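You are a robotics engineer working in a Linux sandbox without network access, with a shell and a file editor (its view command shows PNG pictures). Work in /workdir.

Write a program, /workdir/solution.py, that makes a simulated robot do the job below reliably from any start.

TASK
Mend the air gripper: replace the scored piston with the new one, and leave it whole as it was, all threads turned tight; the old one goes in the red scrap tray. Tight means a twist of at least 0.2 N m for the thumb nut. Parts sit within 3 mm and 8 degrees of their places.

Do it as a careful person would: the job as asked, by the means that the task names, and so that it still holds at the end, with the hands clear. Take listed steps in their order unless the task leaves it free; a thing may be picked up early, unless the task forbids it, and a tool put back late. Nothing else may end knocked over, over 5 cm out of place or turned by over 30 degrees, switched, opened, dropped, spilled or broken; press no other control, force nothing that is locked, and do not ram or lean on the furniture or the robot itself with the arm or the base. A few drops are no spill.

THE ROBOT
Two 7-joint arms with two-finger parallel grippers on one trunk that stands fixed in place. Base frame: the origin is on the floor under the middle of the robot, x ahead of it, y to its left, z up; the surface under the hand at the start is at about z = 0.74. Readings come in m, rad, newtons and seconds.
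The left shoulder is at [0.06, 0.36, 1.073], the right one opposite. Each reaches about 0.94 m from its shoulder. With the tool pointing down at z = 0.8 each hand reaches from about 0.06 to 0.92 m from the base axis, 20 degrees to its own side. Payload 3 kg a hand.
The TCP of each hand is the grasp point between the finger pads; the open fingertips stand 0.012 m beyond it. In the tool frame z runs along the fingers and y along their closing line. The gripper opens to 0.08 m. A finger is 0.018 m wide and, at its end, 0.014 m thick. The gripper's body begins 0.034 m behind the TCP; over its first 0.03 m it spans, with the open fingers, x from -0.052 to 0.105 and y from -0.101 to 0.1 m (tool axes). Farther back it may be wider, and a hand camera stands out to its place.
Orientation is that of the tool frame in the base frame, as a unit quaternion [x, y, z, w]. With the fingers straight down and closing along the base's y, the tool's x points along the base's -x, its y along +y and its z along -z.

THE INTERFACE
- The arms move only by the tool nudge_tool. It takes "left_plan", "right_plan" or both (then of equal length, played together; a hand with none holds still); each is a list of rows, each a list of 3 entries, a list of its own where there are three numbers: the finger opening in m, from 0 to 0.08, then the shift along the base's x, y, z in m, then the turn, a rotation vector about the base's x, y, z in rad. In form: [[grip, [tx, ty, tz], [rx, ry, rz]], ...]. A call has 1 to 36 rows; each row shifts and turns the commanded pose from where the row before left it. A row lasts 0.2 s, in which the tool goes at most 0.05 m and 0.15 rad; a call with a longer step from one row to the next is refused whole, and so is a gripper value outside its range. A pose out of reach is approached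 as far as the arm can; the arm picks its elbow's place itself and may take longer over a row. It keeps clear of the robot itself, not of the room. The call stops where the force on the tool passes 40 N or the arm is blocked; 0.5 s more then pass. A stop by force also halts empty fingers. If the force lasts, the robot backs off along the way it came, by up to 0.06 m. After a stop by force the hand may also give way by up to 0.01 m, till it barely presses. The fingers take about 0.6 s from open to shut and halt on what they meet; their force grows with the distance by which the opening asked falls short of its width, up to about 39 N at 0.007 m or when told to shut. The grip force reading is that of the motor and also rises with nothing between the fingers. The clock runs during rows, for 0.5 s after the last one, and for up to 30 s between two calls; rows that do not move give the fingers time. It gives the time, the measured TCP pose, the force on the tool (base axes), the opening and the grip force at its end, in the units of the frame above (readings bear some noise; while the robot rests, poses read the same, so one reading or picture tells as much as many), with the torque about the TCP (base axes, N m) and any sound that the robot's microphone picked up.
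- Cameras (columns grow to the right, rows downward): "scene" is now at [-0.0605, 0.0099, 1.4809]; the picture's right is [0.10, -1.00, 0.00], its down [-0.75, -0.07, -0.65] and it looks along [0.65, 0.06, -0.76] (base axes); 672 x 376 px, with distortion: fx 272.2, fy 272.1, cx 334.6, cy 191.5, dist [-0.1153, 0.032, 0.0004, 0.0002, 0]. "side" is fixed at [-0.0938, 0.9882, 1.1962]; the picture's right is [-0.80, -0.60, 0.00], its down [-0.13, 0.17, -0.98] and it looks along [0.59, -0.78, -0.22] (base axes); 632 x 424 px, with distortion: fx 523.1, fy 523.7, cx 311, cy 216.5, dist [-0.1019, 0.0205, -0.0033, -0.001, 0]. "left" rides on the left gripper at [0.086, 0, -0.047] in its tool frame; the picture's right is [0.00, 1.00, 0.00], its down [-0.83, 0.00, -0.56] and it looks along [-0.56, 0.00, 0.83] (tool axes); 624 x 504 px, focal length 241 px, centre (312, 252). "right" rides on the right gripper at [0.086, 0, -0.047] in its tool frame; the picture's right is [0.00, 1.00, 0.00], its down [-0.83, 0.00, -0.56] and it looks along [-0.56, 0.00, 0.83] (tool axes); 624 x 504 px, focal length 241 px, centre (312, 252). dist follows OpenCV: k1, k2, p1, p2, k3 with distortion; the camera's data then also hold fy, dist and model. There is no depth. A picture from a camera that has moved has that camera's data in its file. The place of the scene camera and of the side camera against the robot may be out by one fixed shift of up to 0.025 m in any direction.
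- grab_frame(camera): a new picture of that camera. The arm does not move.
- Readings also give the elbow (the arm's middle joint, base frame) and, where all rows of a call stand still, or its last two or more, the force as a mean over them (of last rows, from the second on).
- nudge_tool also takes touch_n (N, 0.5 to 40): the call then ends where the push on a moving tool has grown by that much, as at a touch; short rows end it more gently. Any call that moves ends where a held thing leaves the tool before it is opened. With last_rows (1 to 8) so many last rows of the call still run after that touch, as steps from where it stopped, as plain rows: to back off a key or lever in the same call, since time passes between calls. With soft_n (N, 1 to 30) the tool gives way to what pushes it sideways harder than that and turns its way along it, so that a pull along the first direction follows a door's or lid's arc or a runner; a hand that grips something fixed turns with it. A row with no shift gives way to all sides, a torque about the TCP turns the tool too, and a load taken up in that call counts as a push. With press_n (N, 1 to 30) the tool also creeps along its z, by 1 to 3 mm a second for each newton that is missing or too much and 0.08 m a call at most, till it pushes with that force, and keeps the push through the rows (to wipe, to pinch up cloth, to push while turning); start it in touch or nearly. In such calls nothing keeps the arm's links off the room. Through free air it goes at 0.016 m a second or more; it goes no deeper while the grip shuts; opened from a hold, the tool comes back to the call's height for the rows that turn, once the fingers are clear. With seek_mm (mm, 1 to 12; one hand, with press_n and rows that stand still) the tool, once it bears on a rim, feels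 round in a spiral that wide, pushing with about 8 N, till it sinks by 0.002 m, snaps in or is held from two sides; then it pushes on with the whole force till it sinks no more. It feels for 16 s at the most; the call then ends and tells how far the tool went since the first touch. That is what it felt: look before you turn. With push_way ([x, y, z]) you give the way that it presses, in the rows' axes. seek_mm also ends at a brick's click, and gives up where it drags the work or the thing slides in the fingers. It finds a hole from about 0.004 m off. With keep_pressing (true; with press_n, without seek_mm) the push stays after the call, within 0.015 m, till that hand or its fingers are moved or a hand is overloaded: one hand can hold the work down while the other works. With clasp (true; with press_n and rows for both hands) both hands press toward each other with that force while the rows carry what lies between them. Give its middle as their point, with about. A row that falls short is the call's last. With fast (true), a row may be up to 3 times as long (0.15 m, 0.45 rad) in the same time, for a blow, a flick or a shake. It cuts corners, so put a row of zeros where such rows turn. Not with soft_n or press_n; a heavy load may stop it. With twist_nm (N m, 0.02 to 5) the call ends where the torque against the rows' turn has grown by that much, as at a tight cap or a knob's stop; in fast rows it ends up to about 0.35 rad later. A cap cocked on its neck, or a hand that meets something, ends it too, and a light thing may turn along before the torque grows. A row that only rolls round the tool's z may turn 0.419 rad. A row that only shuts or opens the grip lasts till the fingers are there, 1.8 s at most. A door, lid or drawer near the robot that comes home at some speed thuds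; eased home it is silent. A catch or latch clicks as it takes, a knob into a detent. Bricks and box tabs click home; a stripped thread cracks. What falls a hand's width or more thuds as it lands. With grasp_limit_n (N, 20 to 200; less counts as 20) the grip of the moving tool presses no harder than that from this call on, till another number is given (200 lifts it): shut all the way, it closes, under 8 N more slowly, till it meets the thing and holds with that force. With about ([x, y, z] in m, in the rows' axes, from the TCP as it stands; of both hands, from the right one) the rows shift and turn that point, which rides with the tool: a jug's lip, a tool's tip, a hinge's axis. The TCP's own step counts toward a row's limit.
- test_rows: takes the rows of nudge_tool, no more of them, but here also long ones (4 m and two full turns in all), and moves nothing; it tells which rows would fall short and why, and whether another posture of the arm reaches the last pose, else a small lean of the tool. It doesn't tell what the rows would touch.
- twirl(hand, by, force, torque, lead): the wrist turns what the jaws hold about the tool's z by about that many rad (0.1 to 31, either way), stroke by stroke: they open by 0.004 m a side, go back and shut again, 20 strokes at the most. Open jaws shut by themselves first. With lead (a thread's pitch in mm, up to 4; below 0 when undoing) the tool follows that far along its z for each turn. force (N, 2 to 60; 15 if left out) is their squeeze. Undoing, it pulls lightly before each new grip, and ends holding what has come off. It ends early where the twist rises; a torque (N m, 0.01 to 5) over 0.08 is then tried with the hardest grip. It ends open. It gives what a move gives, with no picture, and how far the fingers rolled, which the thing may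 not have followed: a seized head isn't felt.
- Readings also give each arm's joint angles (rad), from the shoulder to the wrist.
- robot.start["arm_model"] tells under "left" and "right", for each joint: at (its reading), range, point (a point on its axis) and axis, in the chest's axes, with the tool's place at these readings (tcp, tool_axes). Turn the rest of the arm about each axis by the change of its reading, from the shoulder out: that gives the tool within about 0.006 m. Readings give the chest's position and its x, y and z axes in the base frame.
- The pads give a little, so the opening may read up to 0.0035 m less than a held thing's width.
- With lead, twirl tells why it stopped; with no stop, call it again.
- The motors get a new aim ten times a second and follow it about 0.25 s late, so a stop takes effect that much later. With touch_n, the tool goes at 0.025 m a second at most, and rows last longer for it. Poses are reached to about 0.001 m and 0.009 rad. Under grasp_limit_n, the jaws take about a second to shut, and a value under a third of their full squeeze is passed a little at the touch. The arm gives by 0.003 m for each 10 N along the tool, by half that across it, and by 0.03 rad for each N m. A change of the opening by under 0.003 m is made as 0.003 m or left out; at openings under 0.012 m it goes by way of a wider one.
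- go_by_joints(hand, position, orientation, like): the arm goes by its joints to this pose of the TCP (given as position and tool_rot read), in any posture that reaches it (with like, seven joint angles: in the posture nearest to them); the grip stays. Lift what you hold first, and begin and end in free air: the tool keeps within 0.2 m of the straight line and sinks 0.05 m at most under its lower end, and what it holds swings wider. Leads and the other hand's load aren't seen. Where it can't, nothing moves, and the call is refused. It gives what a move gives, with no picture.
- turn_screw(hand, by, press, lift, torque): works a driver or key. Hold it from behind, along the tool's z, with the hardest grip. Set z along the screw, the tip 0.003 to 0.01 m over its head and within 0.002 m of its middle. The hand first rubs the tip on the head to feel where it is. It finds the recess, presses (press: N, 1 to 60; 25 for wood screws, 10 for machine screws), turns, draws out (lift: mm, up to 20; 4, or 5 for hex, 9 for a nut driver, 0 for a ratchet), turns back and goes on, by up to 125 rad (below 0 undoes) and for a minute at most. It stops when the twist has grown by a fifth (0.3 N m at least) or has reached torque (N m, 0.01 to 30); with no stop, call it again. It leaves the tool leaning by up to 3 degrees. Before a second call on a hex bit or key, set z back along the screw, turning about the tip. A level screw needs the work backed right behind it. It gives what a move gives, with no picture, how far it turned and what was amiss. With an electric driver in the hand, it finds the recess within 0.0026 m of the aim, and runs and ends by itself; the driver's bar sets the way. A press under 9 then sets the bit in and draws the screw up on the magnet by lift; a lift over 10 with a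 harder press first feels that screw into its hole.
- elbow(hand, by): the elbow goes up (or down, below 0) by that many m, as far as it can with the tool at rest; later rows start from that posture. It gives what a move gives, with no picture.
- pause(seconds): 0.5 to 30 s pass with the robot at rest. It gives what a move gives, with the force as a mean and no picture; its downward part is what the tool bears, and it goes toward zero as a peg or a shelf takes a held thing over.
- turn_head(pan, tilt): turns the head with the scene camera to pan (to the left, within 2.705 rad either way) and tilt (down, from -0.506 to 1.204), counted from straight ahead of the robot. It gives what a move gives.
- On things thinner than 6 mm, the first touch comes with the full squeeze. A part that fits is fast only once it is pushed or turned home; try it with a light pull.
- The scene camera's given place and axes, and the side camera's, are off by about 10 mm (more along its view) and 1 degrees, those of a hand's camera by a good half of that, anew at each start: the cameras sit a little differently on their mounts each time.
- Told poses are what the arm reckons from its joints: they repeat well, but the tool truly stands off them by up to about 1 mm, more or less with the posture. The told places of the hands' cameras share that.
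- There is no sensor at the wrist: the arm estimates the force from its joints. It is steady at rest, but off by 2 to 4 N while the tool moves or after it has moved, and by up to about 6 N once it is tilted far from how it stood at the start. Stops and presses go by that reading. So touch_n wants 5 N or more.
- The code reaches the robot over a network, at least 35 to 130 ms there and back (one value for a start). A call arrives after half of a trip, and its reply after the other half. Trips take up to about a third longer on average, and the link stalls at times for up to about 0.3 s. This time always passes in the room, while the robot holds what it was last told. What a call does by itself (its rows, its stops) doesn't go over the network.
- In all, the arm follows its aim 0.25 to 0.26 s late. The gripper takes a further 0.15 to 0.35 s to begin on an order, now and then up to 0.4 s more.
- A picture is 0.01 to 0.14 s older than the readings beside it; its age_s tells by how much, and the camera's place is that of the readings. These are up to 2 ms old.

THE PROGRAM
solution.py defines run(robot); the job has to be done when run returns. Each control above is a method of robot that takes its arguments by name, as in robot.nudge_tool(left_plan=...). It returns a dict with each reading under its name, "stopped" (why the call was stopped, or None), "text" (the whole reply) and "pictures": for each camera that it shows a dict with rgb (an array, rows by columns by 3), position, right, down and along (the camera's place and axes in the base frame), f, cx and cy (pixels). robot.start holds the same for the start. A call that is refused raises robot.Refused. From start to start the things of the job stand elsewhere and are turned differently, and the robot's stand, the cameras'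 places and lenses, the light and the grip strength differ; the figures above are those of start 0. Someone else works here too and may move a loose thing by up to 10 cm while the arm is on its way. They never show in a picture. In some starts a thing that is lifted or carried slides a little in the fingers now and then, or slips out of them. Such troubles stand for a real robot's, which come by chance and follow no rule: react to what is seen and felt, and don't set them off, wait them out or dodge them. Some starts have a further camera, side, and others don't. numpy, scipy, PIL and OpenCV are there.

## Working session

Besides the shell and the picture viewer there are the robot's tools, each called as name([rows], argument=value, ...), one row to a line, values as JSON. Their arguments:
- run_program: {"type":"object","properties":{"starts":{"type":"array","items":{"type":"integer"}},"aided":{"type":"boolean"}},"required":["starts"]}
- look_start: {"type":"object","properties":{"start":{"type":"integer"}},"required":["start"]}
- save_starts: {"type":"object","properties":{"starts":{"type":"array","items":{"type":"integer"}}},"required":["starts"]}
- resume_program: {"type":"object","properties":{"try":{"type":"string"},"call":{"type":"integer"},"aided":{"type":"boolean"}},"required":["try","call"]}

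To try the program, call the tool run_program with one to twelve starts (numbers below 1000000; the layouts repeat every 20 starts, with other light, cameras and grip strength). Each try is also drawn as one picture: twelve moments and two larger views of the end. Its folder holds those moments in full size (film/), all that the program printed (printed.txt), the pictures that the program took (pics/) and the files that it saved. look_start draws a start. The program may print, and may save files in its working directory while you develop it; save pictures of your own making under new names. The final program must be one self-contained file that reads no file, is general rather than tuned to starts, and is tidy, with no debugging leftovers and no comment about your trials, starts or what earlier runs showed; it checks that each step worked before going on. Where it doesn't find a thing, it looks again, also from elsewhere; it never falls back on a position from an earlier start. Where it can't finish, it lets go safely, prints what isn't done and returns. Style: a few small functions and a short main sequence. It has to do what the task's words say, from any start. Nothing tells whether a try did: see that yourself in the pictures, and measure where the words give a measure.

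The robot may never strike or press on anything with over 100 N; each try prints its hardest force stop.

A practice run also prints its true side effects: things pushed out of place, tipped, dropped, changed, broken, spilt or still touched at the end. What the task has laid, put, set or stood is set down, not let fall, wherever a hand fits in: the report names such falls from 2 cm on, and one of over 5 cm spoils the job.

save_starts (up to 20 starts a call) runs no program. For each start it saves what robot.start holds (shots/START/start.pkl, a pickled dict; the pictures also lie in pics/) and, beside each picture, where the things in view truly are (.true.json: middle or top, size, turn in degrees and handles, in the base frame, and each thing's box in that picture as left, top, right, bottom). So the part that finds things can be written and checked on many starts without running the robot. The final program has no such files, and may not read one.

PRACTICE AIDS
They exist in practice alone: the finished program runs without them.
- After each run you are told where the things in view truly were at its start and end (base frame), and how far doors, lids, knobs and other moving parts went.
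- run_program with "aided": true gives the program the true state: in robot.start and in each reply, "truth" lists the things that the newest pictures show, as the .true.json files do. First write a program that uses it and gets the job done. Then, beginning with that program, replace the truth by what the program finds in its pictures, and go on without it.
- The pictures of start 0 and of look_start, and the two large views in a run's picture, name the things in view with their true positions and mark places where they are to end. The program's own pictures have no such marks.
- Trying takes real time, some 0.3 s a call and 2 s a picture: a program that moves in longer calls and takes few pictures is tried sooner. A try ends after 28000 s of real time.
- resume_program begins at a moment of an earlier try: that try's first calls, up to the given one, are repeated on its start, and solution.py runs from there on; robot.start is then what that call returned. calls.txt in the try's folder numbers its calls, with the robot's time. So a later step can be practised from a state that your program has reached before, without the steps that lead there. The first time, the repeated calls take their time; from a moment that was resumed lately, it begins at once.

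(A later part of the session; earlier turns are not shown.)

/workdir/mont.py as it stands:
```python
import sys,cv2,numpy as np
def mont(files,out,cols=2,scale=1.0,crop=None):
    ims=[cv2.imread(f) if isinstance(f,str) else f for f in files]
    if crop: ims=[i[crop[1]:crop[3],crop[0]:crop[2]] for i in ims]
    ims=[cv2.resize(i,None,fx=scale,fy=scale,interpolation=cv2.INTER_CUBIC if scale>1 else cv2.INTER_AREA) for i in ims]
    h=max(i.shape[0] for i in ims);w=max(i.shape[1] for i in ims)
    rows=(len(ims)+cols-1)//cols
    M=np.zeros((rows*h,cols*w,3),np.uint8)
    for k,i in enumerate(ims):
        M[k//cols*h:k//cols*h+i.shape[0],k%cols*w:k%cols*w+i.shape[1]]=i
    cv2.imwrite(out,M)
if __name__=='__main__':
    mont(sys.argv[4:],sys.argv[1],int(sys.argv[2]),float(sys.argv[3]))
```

View /workdir/v/a.png

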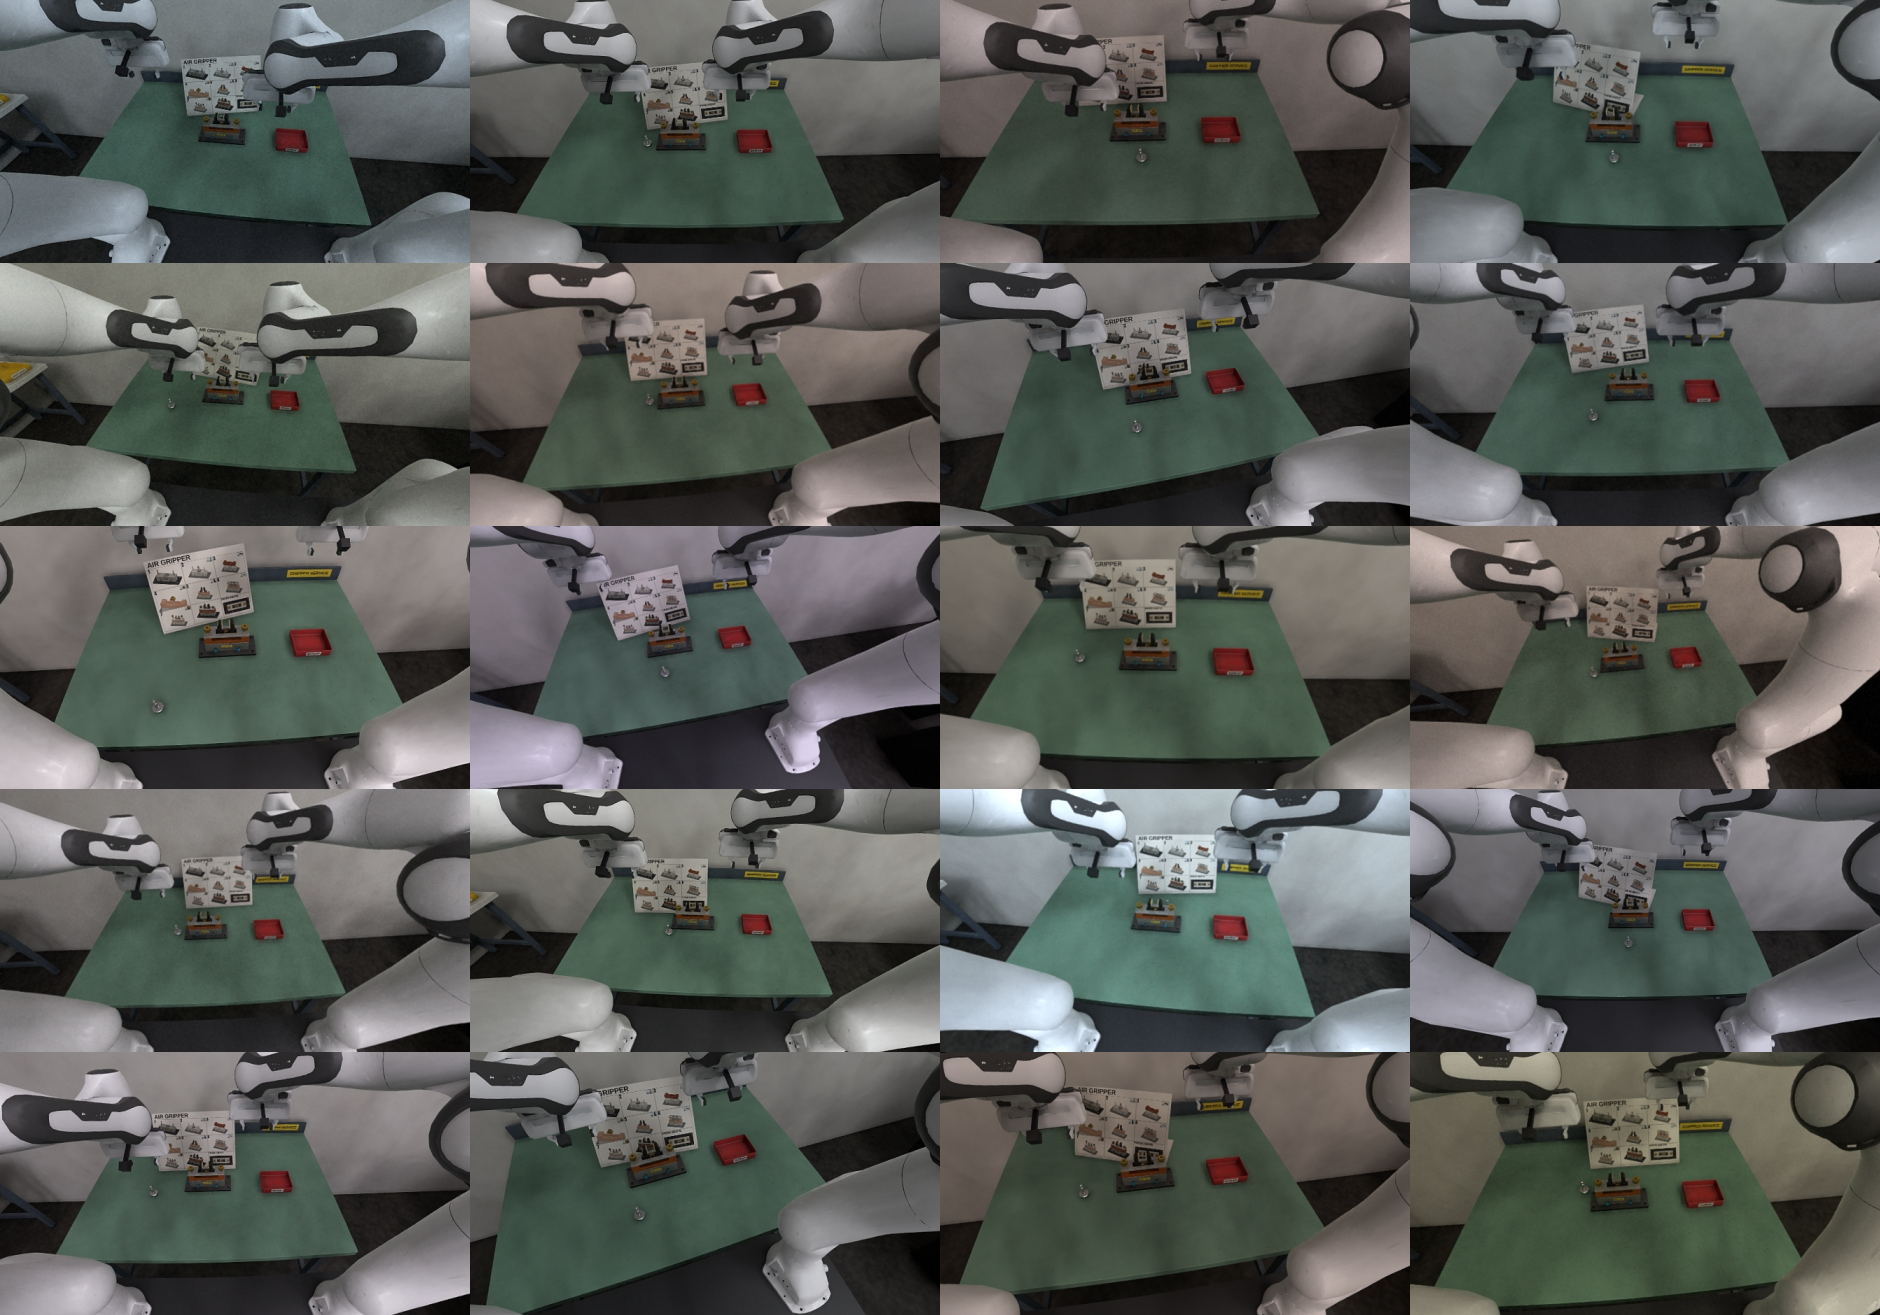

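View /workdir/v/b.png

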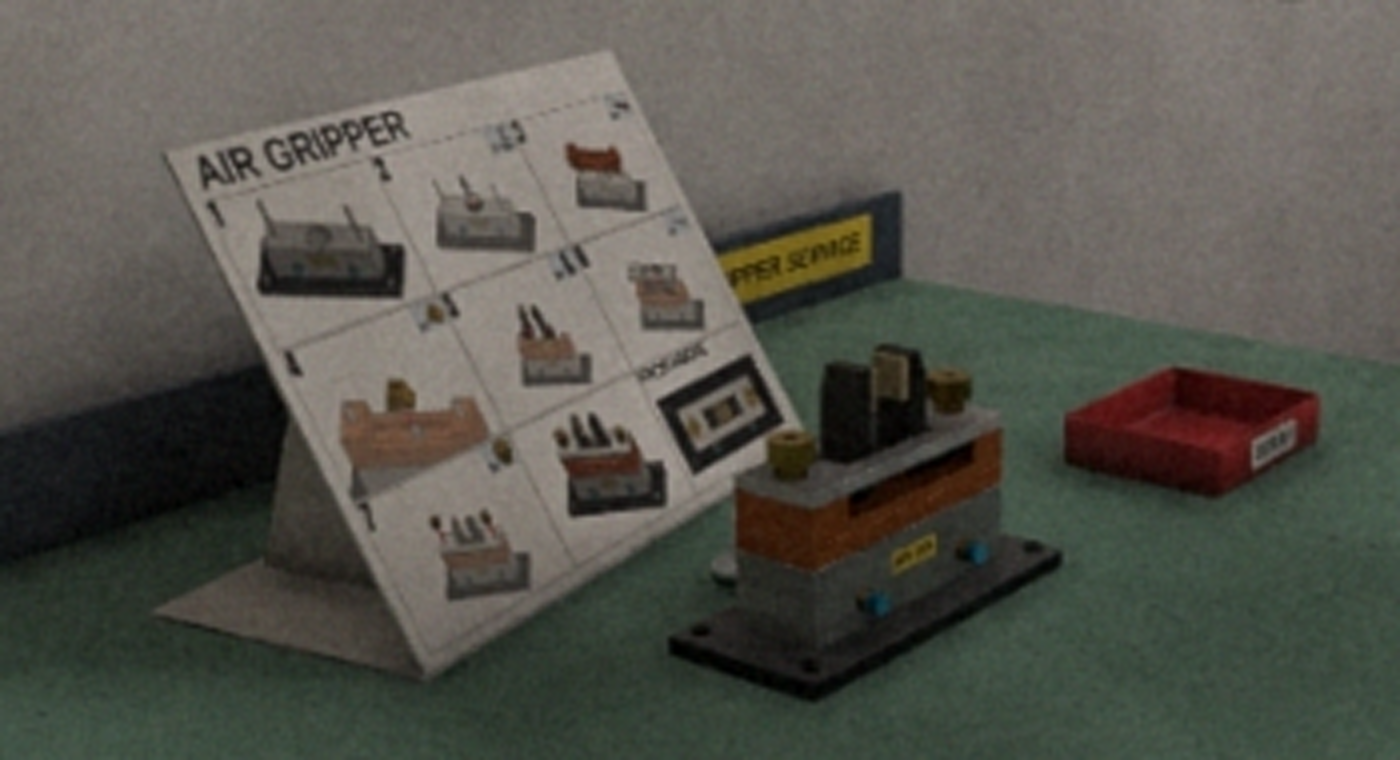

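```bash
cd /workdir; cat > lib0.py <<'E'
import numpy as np, cv2, pickle
from scipy.spatial.transform import Rotation as Rot

DOWN = np.diag([-1.0, 1.0, -1.0])
def yawed(a): return Rot.from_rotvec([0,0,a]).as_matrix() @ DOWN
CAM_P=np.array([0.086,0,-0.047])
class Arm:
    def __init__(s, robot, name):
        s.r, s.n = robot, name
        s.last = robot.start
        s.p = np.array(robot.start[name+'_position'])
        s.R = Rot.from_quat(robot.start[name+'_tool_rot']).as_matrix()
        s.g = min(0.08,robot.start[name+'_finger_gap'])
    def sync(s, rep):
        s.last=rep
        s.p = np.array(rep[s.n+'_position']); s.R = Rot.from_quat(rep[s.n+'_tool_rot']).as_matrix()
    @property
    def F(s): return np.array(s.last[s.n+'_contact_force'])
    @property
    def M(s): return np.array(s.last[s.n+'_moment'])
    @property
    def gap(s): return s.last[s.n+'_finger_gap']
    def show(s,tag=''):
        l=s.last
        print(f"[{tag}] t={l['time']} p={np.round(s.p,4)} rv={np.round(np.degrees(Rot.from_matrix(s.R@DOWN.T).as_rotvec()),2)} F={s.F} M={s.M} gap={s.gap} gf={l[s.n+'_gripper_force']} stop={l['stopped']} q={l[s.n+'_joint angles']}")
    def rows(s, rows, **kw):
        rep = s.r.nudge_tool(**{s.n+'_plan': rows}, **kw)
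        s.sync(rep); return rep
    def go(s, p=None, R=None, g=None, step=0.04, tag='go', **kw):
        if g is not None: s.g=g
        d = np.zeros(3) if p is None else np.array(p)-s.p
        w = np.zeros(3) if R is None else Rot.from_matrix(R@s.R.T).as_rotvec()
        n = int(max(1,np.ceil(np.linalg.norm(d)/step), np.ceil(np.linalg.norm(w)/0.14)))
        while n>0:
            k=min(n,36)
            rep=s.rows([[s.g,list(d/n),list(w/n)]]*k, **kw)
            d=d*(n-k)/n; w=w*(n-k)/n; n-=k
            if rep['stopped']: break
        s.show(tag)
        return rep
    def grip(s,g,**kw):
        s.g=g
        rep=s.rows([[g,[0,0,0],[0,0,0]]],**kw); s.show('grip'); return rep
    def pic(s,name):
        rep=s.r.grab_frame(camera=s.n)
        p=rep['pictures'][s.n]
        p=dict(p); p['tcp']=s.p.copy(); p['R']=s.R.copy(); p['truth']=rep.get('truth')
        pickle.dump(p,open(name+'.pkl','wb'))
        return p
    def look(s,target,dist,R,name,g=None):
        along=R@np.array([-0.56,0,0.83]); along/=np.linalg.norm(along)
        s.go(np.array(target)-along*dist-R@CAM_P,R,g)
        return s.pic(name)
def truth(rep,name):
    t=rep['truth']
    if isinstance(t,dict): t=t.get('things',t)
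    return [x for x in t if x['name']==name]
E
cat lib0.py > solution.py; cat >> solution.py <<'E'
def run(robot):
    print(robot.start['truth'])
    print([m for m in dir(robot) if not m.startswith('_')])
    L=Arm(robot,'left'); Rr=Arm(robot,'right')
    Rr.go([0.45,-0.45,1.1])
    c=np.array([0.57,0.05,0.83])
    rep=L.go([0.55,0.05,1.1],DOWN)
    print(rep['text']); print(rep.keys(), rep['pictures'].keys())
    tilt=lambda a: Rot.from_rotvec([0,-a,0]).as_matrix()@DOWN
    # card
    for k,(y,z,x) in enumerate([(-0.028,0.87,0.86),(0.06,0.92,0.895),(-0.028,0.92,0.895),(-0.12,0.92,0.895),(-0.12,0.83,0.83),(-0.028,0.83,0.83),(0.06,0.83,0.83)]):
        L.look([x,y,z],0.27 if k==0 else 0.19,tilt(0.3),f'card{k}')
    L.go([0.6,0.05,1.05],DOWN)
    L.look(c,0.2,DOWN,'g0')
    L.look(c,0.17,DOWN,'g1')
    L.look(c,0.2,tilt(-0.59),'g2')
    L.go([0.55,0.05,1.0],DOWN)
    L.go([0.57,0.05,0.93],yawed(-np.pi/2)); L.pic('g3')
    L.go([0.57,0.05,0.93],yawed(0)); L.pic('g4')
    L.go([0.57,0.05,0.93],yawed(np.pi/2)); L.pic('g5')
    L.go([0.5,0.05,1.0],yawed(0))
    L.look([0.57,0.05,0.82],0.2,tilt(0.6),'g6')
    L.go([0.55,0.2,1.0],yawed(0))
    L.go([0.633,0.22,0.88],yawed(0)); L.pic('p0')
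E
```

```text
(no output)
```

run_program(starts=[19], aided=true)

```text
start 19: the program ran to its end; ended at 45 s after 36 calls; force stops 0; side effects: none; picture: runs/002_start19/film.png
truly, at the start (base frame, m): new piston middle [0.633, 0.198, 0.77], turned 156.0 degrees; guide plate middle [0.57, 0.05, 0.813], turned -90.0 degrees; brass wedge middle [0.57, 0.05, 0.82], turned -90.0 degrees; gripper jaw middle [0.57, 0.019, 0.847], turned -90.0 degrees; gripper jaw middle [0.57, 0.08, 0.847], turned 90.0 degrees; cover plate middle [0.57, 0.05, 0.834], turned -90.0 degrees; thumb nut middle [0.57, 0.12, 0.848], turned -90.0 degrees; thumb nut middle [0.57, -0.02, 0.848], turned -90.0 degrees; scrap top [0.56, -0.29, 0.744], turned -90.0 degrees; leaflet middle [0.868, -0.028, 0.873], turned -89.0 degrees; red scrap tray middle [0.56, -0.29, 0.757], turned -90.0 degrees
truly, at the end (base frame, m): new piston middle [0.633, 0.198, 0.77], turned 156.0 degrees; guide plate middle [0.57, 0.05, 0.813], turned -90.0 degrees; brass wedge middle [0.57, 0.05, 0.82], turned -90.0 degrees; gripper jaw middle [0.57, 0.019, 0.847], turned -90.0 degrees; gripper jaw middle [0.57, 0.08, 0.847], turned 90.0 degrees; cover plate middle [0.57, 0.05, 0.834], turned -90.0 degrees; thumb nut middle [0.57, 0.12, 0.848], turned -90.0 degrees; thumb nut middle [0.57, -0.02, 0.848], turned -90.0 degrees; scrap top [0.56, -0.29, 0.744], turned -90.0 degrees; leaflet middle [0.868, -0.028, 0.873], turned -89.0 degrees; red scrap tray middle [0.56, -0.29, 0.757], turned -90.0 degrees
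6]
[go] t=16.5 p=[ 0.7778 -0.0283  0.9293] rv=[  0.12 -17.38  -0.12] F=[ 1.5 -0.9 -1.1] M=[0.16 0.21 0.03] gap=0.08 gf=0.0 stop=None q=[0.552, 0.894, -0.051, 1.15, -0.15, 0.84, 0.609]
[go] t=18.0 p=[0.778  0.0595 0.9296] rv=[ -0.35 -17.02   0.46] F=[ 1.8 -0.4  0.4] M=[ 0.07  0.23 -0.06] gap=0.08 gf=0.0 stop=None q=[0.447, 0.738, -0.045, 1.428, -0.131, 0.707, 0.511]
[go] t=20.2 p=[0.6    0.0502 1.0503] rv=[ 0.    0.11 -0.34] F=[-0.9 -0.8 -1.3] M=[ 0.16 -0.02  0.14] gap=0.08 gf=0.0 stop=None q=[0.478, 0.243, 0.045, 1.805, -0.012, 1.096, 0.524]
[go] t=21.5 p=[0.5438 0.0495 0.949 ] rv=[0.   0.11 0.11] F=[-0.2 -0.5  0.9] M=[0.22 0.06 0.04] gap=0.08 gf=0.2 stop=None q=[0.504, 0.23, 0.066, 2.103, -0.021, 0.81, 0.586]
[go] t=23.3 p=[0.5614 0.0508 0.9238] rv=[ 0.23 -0.11 -0.23] F=[ 0.5 -0.6 -0.3] M=[0.22 0.12 0.05] gap=0.08 gf=0.0 stop=None q=[0.496, 0.309, 0.059, 2.063, -0.031, 0.771, 0.572]
[go] t=25.1 p=[0.6136 0.0491 0.944 ] rv=[-0.12 33.61  0.12] F=[-2.2  0.8 -0.4] M=[-0.08 -0.1   0.06] gap=0.08 gf=0.0 stop=None q=[0.386, 0.761, 0.066, 1.239, 0.199, 1.677, 0.417]
[go] t=26.9 p=[0.55   0.0506 1.    ] rv=[-0.11  0.23  0.23] F=[ 1.6  0.9 -0.4] M=[-0.12  0.2   0.07] gap=0.08 gf=0.0 stop=None q=[0.522, 0.169, 0.042, 2.044, -0.005, 0.93, 0.569]
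[go] t=29.9 p=[0.571  0.0506 0.9304] rv=[ -0.13   0.13 -90.49] F=[-0.5 -0.3 -0.8] M=[0.07 0.06 0.08] gap=0.08 gf=0.0 stop=None q=[0.347, 0.326, 0.204, 2.025, -0.089, 0.801, -0.976]
[go] t=33.2 p=[0.5698 0.0512 0.9302] rv=[0.11 0.   0.34] F=[0.1 0.6 0.4] M=[-0.09 -0.06  0.15] gap=0.08 gf=0.1 stop=None q=[0.543, 0.316, 0.002, 2.032, -0.003, 0.796, 0.553]
[go] t=36.5 p=[0.5696 0.0497 0.9305] rv=[ 0.    0.13 90.16] F=[ 0.9 -0.4 -0.7] M=[0.01 0.14 0.09] gap=0.08 gf=0.0 stop=None q=[0.735, 0.323, -0.195, 2.028, 0.089, 0.799, 2.058]
[go] t=39.7 p=[0.4999 0.0501 1.0004] rv=[-0.11 -0.11 -0.23] F=[-0.5 -0.2 -0.2] M=[-0.01 -0.04  0.04] gap=0.08 gf=0.0 stop=None q=[0.641, 0.052, -0.028, 2.199, 0.002, 0.887, 0.607]
[go] t=41.3 p=[0.4821 0.0494 0.9035] rv=[ -0.12 -34.55   0.12] F=[ 1.2  0.9 -1.7] M=[-0.15  0.09  0.01] gap=0.08 gf=0.0 stop=None q=[0.897, 0.154, -0.298, 2.435, -1.4, 0.291, 1.934]
[go] t=43.4 p=[0.5487 0.1992 0.9998] rv=[-0.34  0.23 -0.34] F=[ 0.4 -0.8 -1.2] M=[0.08 0.16 0.08] gap=0.08 gf=0.1 stop=None q=[0.637, -0.01, -0.321, 2.278, 0.003, 0.876, 0.307]
[go] t=44.9 p=[0.6335 0.2211 0.8796] rv=[0.46 0.34 0.34] F=[ 1.3 -0.2 -0.4] M=[0.09 0.15 0.1 ] gap=0.08 gf=0.0 stop=None q=[0.565, 0.417, -0.333, 2.059, 0.199, 0.702, 0.112]
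```

```bash
cd /workdir; ls runs/002_start19 runs/002_start19/*/; head -c 6000 runs/002_start19/printed.txt; cat runs/002_start19/calls.txt | head
```

```text
runs/002_start19:
calls.txt
card0.pkl
card1.pkl
card2.pkl
card3.pkl
card4.pkl
card5.pkl
card6.pkl
film
film.png
g0.pkl
g1.pkl
g2.pkl
g3.pkl
g4.pkl
g5.pkl
g6.pkl
p0.pkl
pics
printed.txt
solution.py

runs/002_start19/film/:
00_0s.png
01_6s.png
02_11s.png
03_11s.png
04_16s.png
05_22s.png
06_27s.png
07_33s.png
08_40s.png
09_40s.png
10_45s.png
11_45s.png

runs/002_start19/pics/:
000_left.json
000_left.png
000_right.json
000_right.png
000_scene.json
000_scene.png
000_side.json
000_side.png
005_left.json
005_left.png
007_left.json
007_left.png
010_left.json
010_left.png
012_left.json
012_left.png
014_left.json
014_left.png
017_left.json
017_left.png
019_left.json
019_left.png
022_left.json
022_left.png
025_left.json
025_left.png
027_left.json
027_left.png
031_left.json
031_left.png
034_left.json
034_left.png
036_left.json
036_left.png
040_left.json
040_left.png
044_left.json
044_left.png
[{'name': 'new piston', 'centre': [0.633, 0.198, 0.77], 'size': [0.04, 0.04, 0.06], 'yaw': 156.0, 'tilt': 0, 'foot_top_z': [0.74, 0.8]}, {'name': 'guide plate', 'centre': [0.57, 0.05, 0.813], 'size': [0.17, 0.054, 0.034], 'yaw': -90.0, 'tilt': 0, 'foot_top_z': [0.796, 0.83]}, {'name': 'brass wedge', 'centre': [0.57, 0.05, 0.82], 'size': [0.036, 0.024, 0.017], 'yaw': -90.0, 'tilt': 0, 'foot_top_z': [0.811, 0.828]}, {'name': 'gripper jaw', 'centre': [0.57, 0.019, 0.847], 'size': [0.039, 0.024, 0.078], 'yaw': -90.0, 'tilt': 0, 'foot_top_z': [0.808, 0.886]}, {'name': 'gripper jaw', 'centre': [0.57, 0.08, 0.847], 'size': [0.039, 0.024, 0.078], 'yaw': 90.0, 'tilt': 0, 'foot_top_z': [0.808, 0.886]}, {'name': 'cover plate', 'centre': [0.57, 0.05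, 0.834], 'size': [0.17, 0.054, 0.008], 'yaw': -90.0, 'tilt': 0, 'foot_top_z': [0.83, 0.838]}, {'name': 'thumb nut', 'centre': [0.57, 0.12, 0.848], 'size': [0.026, 0.026, 0.021], 'yaw': -90.0, 'tilt': 0, 'foot_top_z': [0.838, 0.859]}, {'name': 'thumb nut', 'centre': [0.57, -0.02, 0.848], 'size': [0.026, 0.026, 0.021], 'yaw': -90.0, 'tilt': 0, 'foot_top_z': [0.838, 0.859]}, {'name': 'scrap', 'top': [0.56, -0.29, 0.744], 'size': [0.144, 0.114], 'yaw': -90.0}, {'name': 'leaflet', 'centre': [0.868, -0.028, 0.873], 'size': [0.42, 0.193, 0.265], 'yaw': -89.0, 'tilt': 0, 'foot_top_z': [0.74, 1.005]}, {'name': 'red scrap tray', 'centre': [0.56, -0.29, 0.757], 'size': [0.15, 0.12, 0.035], 'yaw': -90.0, 'tilt': 0, 'foot_top_z': [0.74, 0.775]}]
['Refused', 'start']
[go] t=3.3 p=[ 0.4515 -0.449   1.0995] rv=[ 0.    0.   -0.11] F=[-2.6  2.2  2.1] M=[-0.22 -0.11  0.21] gap=0.08 gf=0.1 stop=None q=[-0.009, -0.48, -0.192, 2.471, -0.098, 1.145, -0.14]
[go] t=5.7 p=[0.55   0.0514 1.1003] rv=[ 0.    0.   -0.11] F=[ 0.9 -0.3 -0.7] M=[0.05 0.25 0.08] gap=0.08 gf=0.0 stop=None q=[0.26, 0.079, 0.312, 1.899, -0.026, 1.168, 0.579]
time: 5.7
left_position: [0.55, 0.0514, 1.1003]
left_tool_rot: [0.001, 1.0, 0.0, 0.0]
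left_contact_force: [0.9, -0.3, -0.7]
left_moment: [0.05, 0.25, 0.08]
left_finger_gap: 0.08
left_gripper_force: 0.0
left_joint angles: [0.26, 0.079, 0.312, 1.899, -0.026, 1.168, 0.579]
left_elbow: [0.1529, 0.3089, 1.3819]
right_position: [0.4515, -0.4492, 1.0996]
right_tool_rot: [0.001, 1.0, 0.0, 0.0]
right_contact_force: [-1.5, 1.5, -2.1]
right_moment: [-0.09, -0.06, 0.16]
right_finger_gap: 0.08
right_gripper_force: 0.0
right_joint angles: [-0.009, -0.48, -0.194, 2.471, -0.098, 1.145, -0.14]
right_elbow: [-0.0138, -0.3751, 1.3909]
left joints allow a turn about the tool's z of: [4.189, -1.396]
chest position: [0.0, 0.0, 1.073]
chest axes: [[1.0, 0.0, 0.0], [0.0, 1.0, 0.0], [0.0, 0.0, 1.0]]
head pan, tilt: [-0.07, 0.822]
dict_keys(['stopped', 'text', 'time', 'left_position', 'left_tool_rot', 'left_contact_force', 'left_moment', 'left_finger_gap', 'left_gripper_force', 'left_joint angles', 'left_elbow', 'right_position', 'right_tool_rot', 'right_contact_force', 'right_moment', 'right_finger_gap', 'right_gripper_force', 'right_joint angles', 'right_elbow', "left joints allow a turn about the tool's z of", 'chest position', 'chest axes', 'head pan, tilt', 'truth', 'pictures']) dict_keys([])
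[go] t=7.7 p=[ 0.7454 -0.0276  1.0198] rv=[ -0.12 -16.91   0.35] F=[ 0.3 -0.6 -1.2] M=[0.23 0.03 0.09] gap=0.08 gf=0.1 stop=None q=[0.396, 0.695, 0.209, 1.269, -0.347, 0.958, 0.714]
[go] t=9.3 p=[0.8422 0.0588 1.0199] rv=[  0.11 -17.25  -0.23] F=[ 0.9 -1.2 -0.1] M=[0.12 0.08 0.06] gap=0.08 gf=0.1 stop=None q=[0.298, 0.949, 0.188, 0.831, -0.298, 1.103, 0.485]
[go] t=11.5 p=[0.8419 0.0256 1.0177] rv=[  0.12 -17.38  -0.12] F=[-0.1  1.6 -1.7] M=[-0.15  0.02 -0.04] gap=0.08 gf=0.0 stop=None q=[0.391, 1.129, 0.133, 0.508, -0.26, 1.237, 0.48]
[go] t=12.6 p=[0.8413 0.0235 1.0182] rv=[  0.   -17.38  -0.12] F=[-0.4  1.2 -0.3] M=[-0.02  0.02  0.12] gap=0.08 gf=0.1 stop=None q=[0.4, 1.15, 0.122, 0.468, -0.251, 1.255, 0.478]
[go] t=14.4 p=[ 0.7971 -0.0713  0.9596] rv=[  0.12 -17.38  -0.12] F=[ 1.2  0.1 -0.6] M=[-0.03  0.1  -0.01] gap=0.08 gf=0.0 stop=None q=[0.576, 1.187, -0.047, 0.545, -0.129, 1.155, 0.6]
[go] t=16.5 p=[ 0.7778 -0.0283  0.9293] rv=[  0.12 -17.38  -0.12] F=[ 1.5 -0.9 -1.1] M=[0.16 0.21 0.03] gap=0.08 gf=0.0 stop=None q=[0.552, 0.894, -0.051, 1.15, -0.15, 0.84, 0.609]
[go] t=18.0 p=[0.778  0.0595 0.9296] rv=[ -0.35 -17.02   0.46] F=[ 1.8 -0.4  0.4] M=[ 0.07  0.23 -0.06] gap=0.08 gf=0.0 stop=None q=[0.447, 0.738, -0.045, 1.428, -0.131, 0.707, 0.511]
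[go] t=20.2 p=[0.6    0.0502 1.0503] rv=[ 0.    0.11 -0.34] F=[-0.9 -0.8 -1.3] M=[ 0.16 -0.02  0.14] gap=0.08 gf=0.0 stop=None q=[0.478, 0.243, 0.045, 1.805, -0.012, 1.096, 0.524]
[go] t=21.5 p=[0.5438 0.0495 0.949 ] rv=[0.   0.11 0.11] F=[-0.2 -0.5  0.9] M=[0.22 0.06 0.04] gap=0.08 gf=0.2 stop=None q=[0.504, 0.23, 0.066, 2.103, -0.021, 0.81, 0.586]
[go] t=23.3 p=[0.5614 0.0508 0.9238] rv=[ 0.23 -0.11 -0.23] F=[ 0.5 -0.6 -0.3] M=[0.22 0.12 0.05] gap=0.08 gf=0.0 stop=None q=[0.496, 0.309, 0.059, 2.063, -0.031, 0.771, 0.572]
[go] t=25.1 p=[0.6136 0.0491 0.944 ] rv=[-0.12 33.61  0.12] F=[-2.2  0.8 -0.4] M=[-0.08 -0.1   0.06] gap=0.08 gf=0.0 stop=None q=[0.386, 0.761, 0.066, 1.239, 0.199, 1.677, 0.417]
[go] t=26.9 p=[0.55   0.0506 1.    ] rv=[-0.11  0.23  0.23] F=[ 1.6  0.9 -0.4] M=[-0.12  0.2   0.07] gap=0.08 gf=0.0 stop=None q=[0.522, 0.169, 0.042, 2.044, -0.005, 0.93, 0.569]
[go] t=29.9 p=[0.571  0.0506 0.9304] rv=[ -0.13   0.13 -90.49] F=[-0.5 -0.3 -0.8] M=[0.07 0.06 0.08] gap=0.08 gf=0.0 stop=None q=[0.347, 0.326, 0.204, 2.025, -0.089, 0.801, -0.976]
[go] t=33.2 p=[0.5698 0.0512 0.9302] rv=[0.11 0.   0.34] F=[0.1 0.6 0.4] M=[-0.09 -0.06  0.15] gap=0.08 gf=0.1 stop=None q=[0.543, 0.316, 0.002, 2.032, -0.003, 0.796, 0.553]
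[go] t=36.5 p=[0.5696 0.0497 0.9305] rv=[ 0.    0.13 90.16] F=[ 0.9 -0.4 -0.7] M=[0.01 0.14 0.09] gap=0.08 gf=0.0 stop=None q=[0.735, 0.323, -0.195, 2.028, 0.089, 0.799, 2.058]
[go] t=39.7 p=[0.4999 0.0501 1.0004] rv=[-0.11 -0.11 -0.23] F=[-0.5 -0.2 -0.2] M=[-0.01 -0.04  0.04] gap=0.08 gf=0.0 stop=None q=[0.641, 0.052, -1 3.3 s nudge_tool
2 5.7 s nudge_tool
3 7.7 s nudge_tool
4 7.8 s grab_frame
5 9.3 s nudge_tool
6 9.4 s grab_frame
7 11.5 s nudge_tool
8 11.6 s grab_frame
9 12.6 s nudge_tool
10 12.7 s grab_frame
```

```bash
cd /workdir; cat > pv.py <<'E'
import sys,pickle,cv2,numpy as np
from mont import mont
def load(f):
    return pickle.load(open(f,'rb'))
def img(f,rot=False,gamma=0.75):
    if f.endswith('.pkl'): i=load(f)['rgb'][:,:,::-1].copy()
    else: i=cv2.imread(f)
    i=(255*(i/255.)**gamma).astype(np.uint8)
    return i[::-1,::-1].copy() if rot else i
if __name__=='__main__':
    import argparse
    a=argparse.ArgumentParser(); a.add_argument('files',nargs='+'); a.add_argument('-o',default='v/a.png'); a.add_argument('-c',type=int,default=2); a.add_argument('-s',type=float,default=1); a.add_argument('-r',action='store_true'); a.add_argument('-x',type=int,nargs=4); a.add_argument('-g',type=float,default=0.75)
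    a=a.parse_args()
    mont([img(f,a.r,a.g) for f in a.files],a.o,a.c,a.s,a.x)
E
R=runs/002_start19; python3 pv.py $R/card{1,2,4,5,6,0}.pkl -r -c 3 -o v/a.png;  python3 pv.py $R/g{0,1,2,3,4,5,6}.pkl $R/p0.pkl -r -c 3 -o v/b.png
```

```text
(no output)
```

View /workdir/v/a.png

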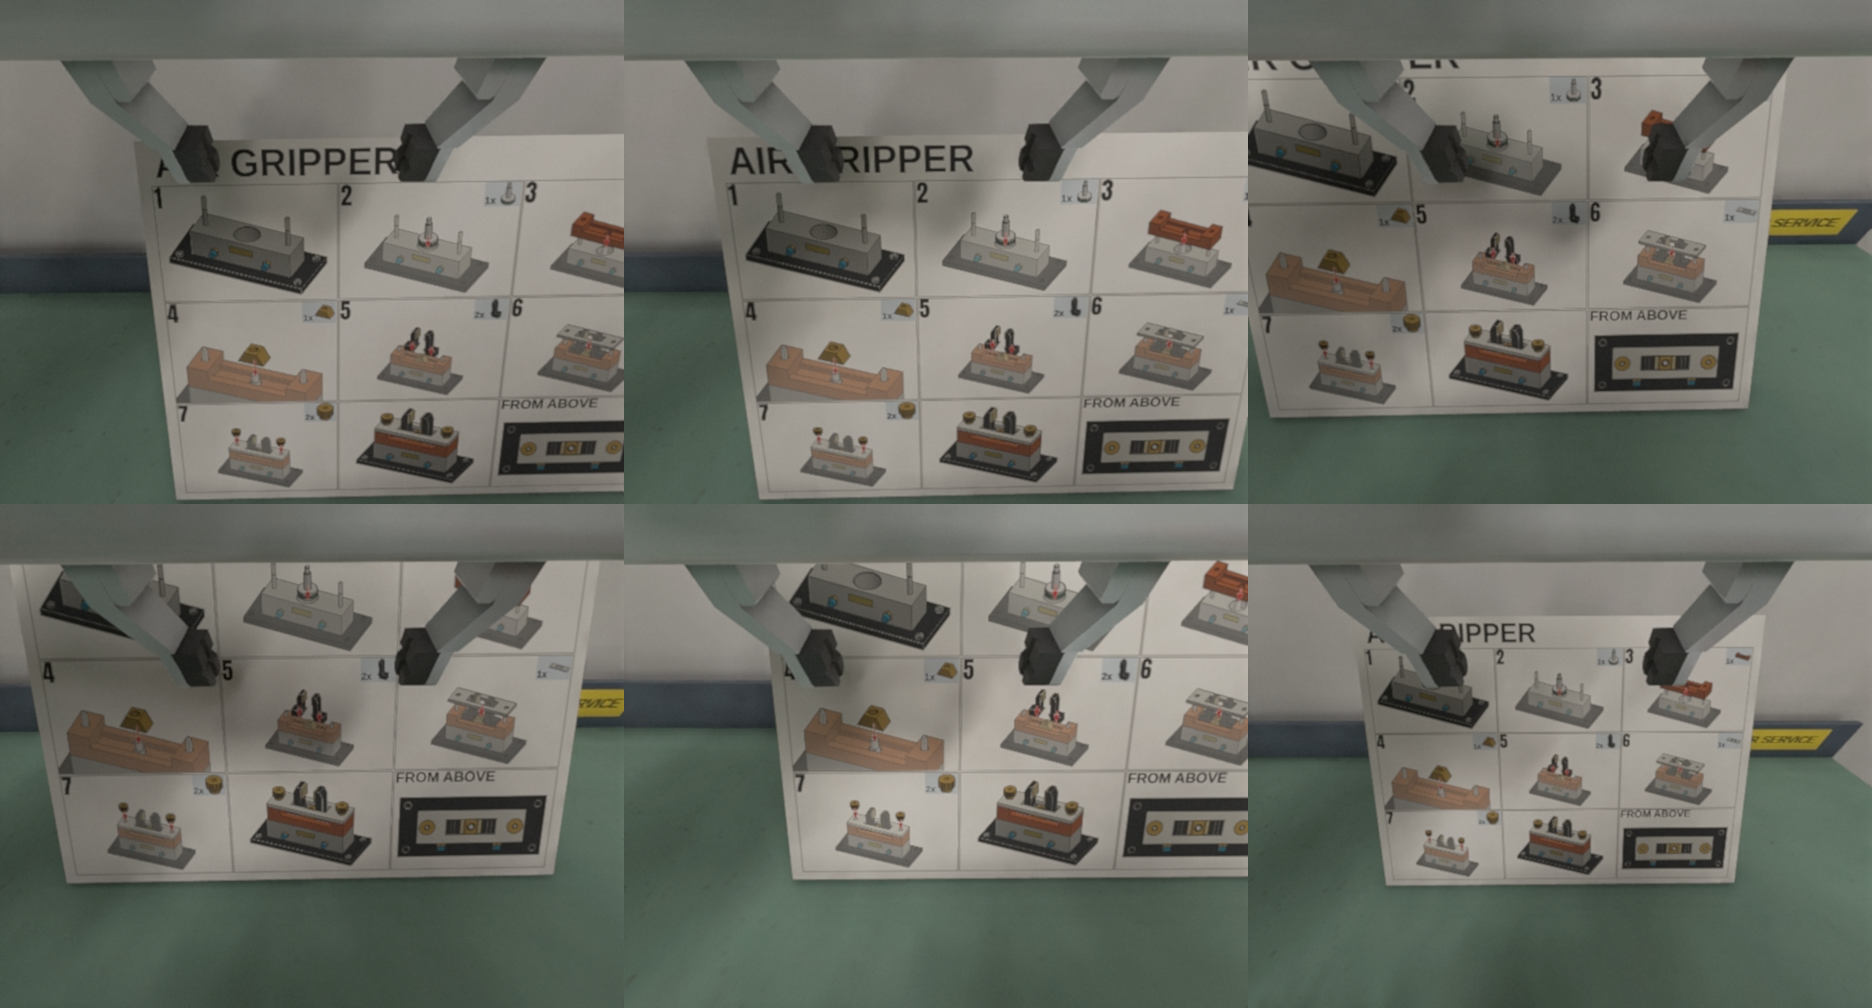

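View /workdir/v/b.png

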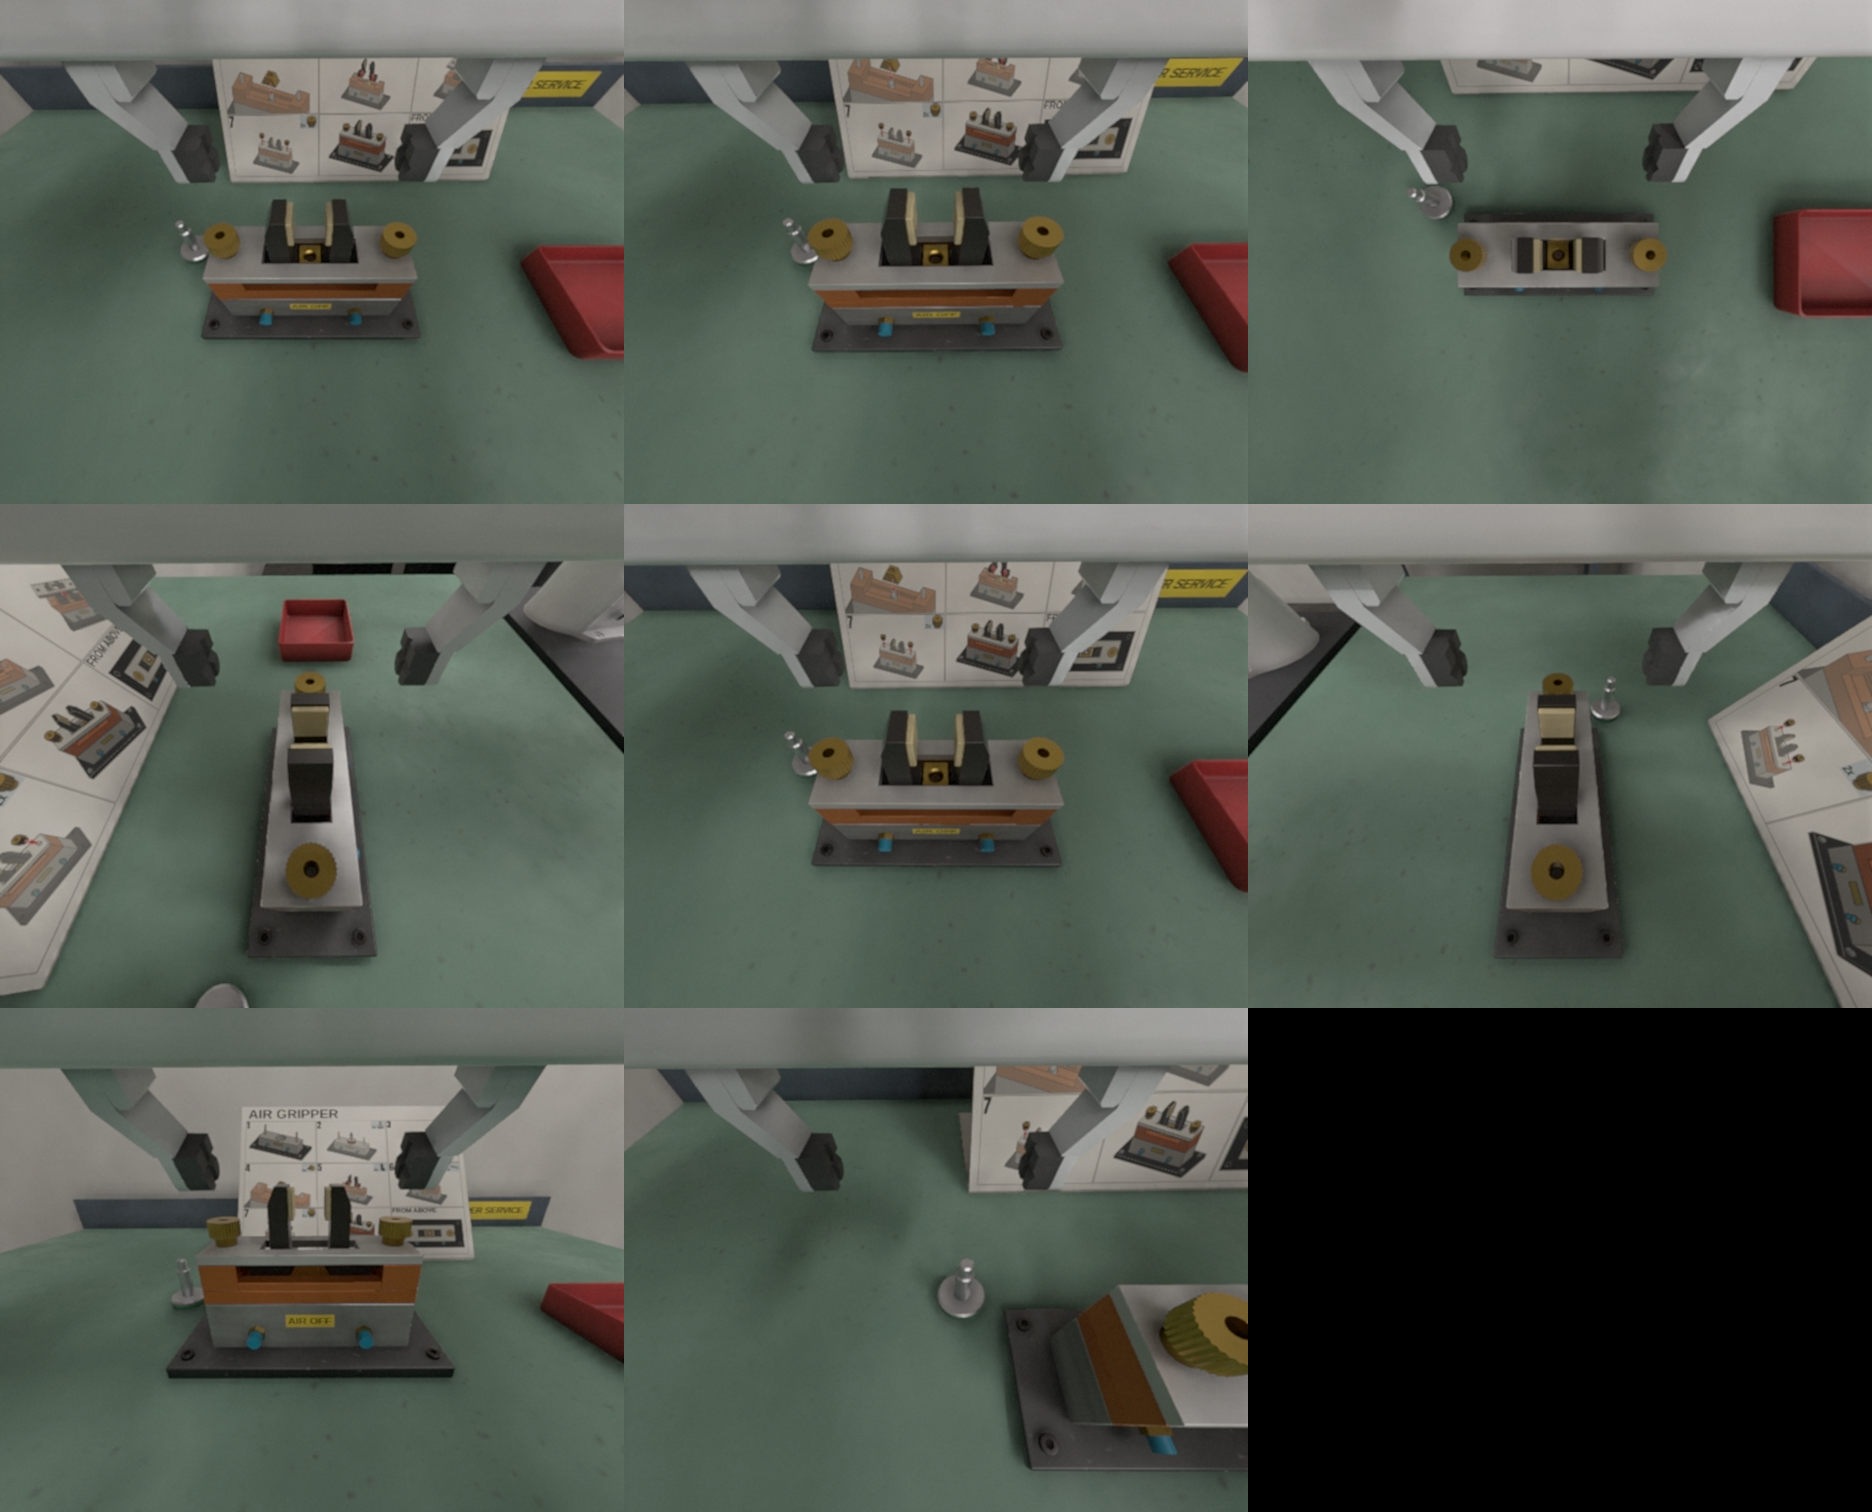

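```bash
cd /workdir; R=runs/002_start19; python3 - <<'E'
from pv import *
R='runs/002_start19/'
a=img(R+'card5.pkl',True); b=img(R+'card2.pkl',True); c=img(R+'card4.pkl',True)
mont([a[130:390,30:600],b[170:430,90:624]],'v/a.png',1,3.2)
mont([img(R+'g1.pkl',True)[170:360,150:460],img(R+'g2.pkl',True)[170:360,150:460],img(R+'g6.pkl',True)[170:380,150:460],img(R+'p0.pkl',True)[200:390,250:560]],'v/b.png',2,3)
E
```

```text
(no output)
```

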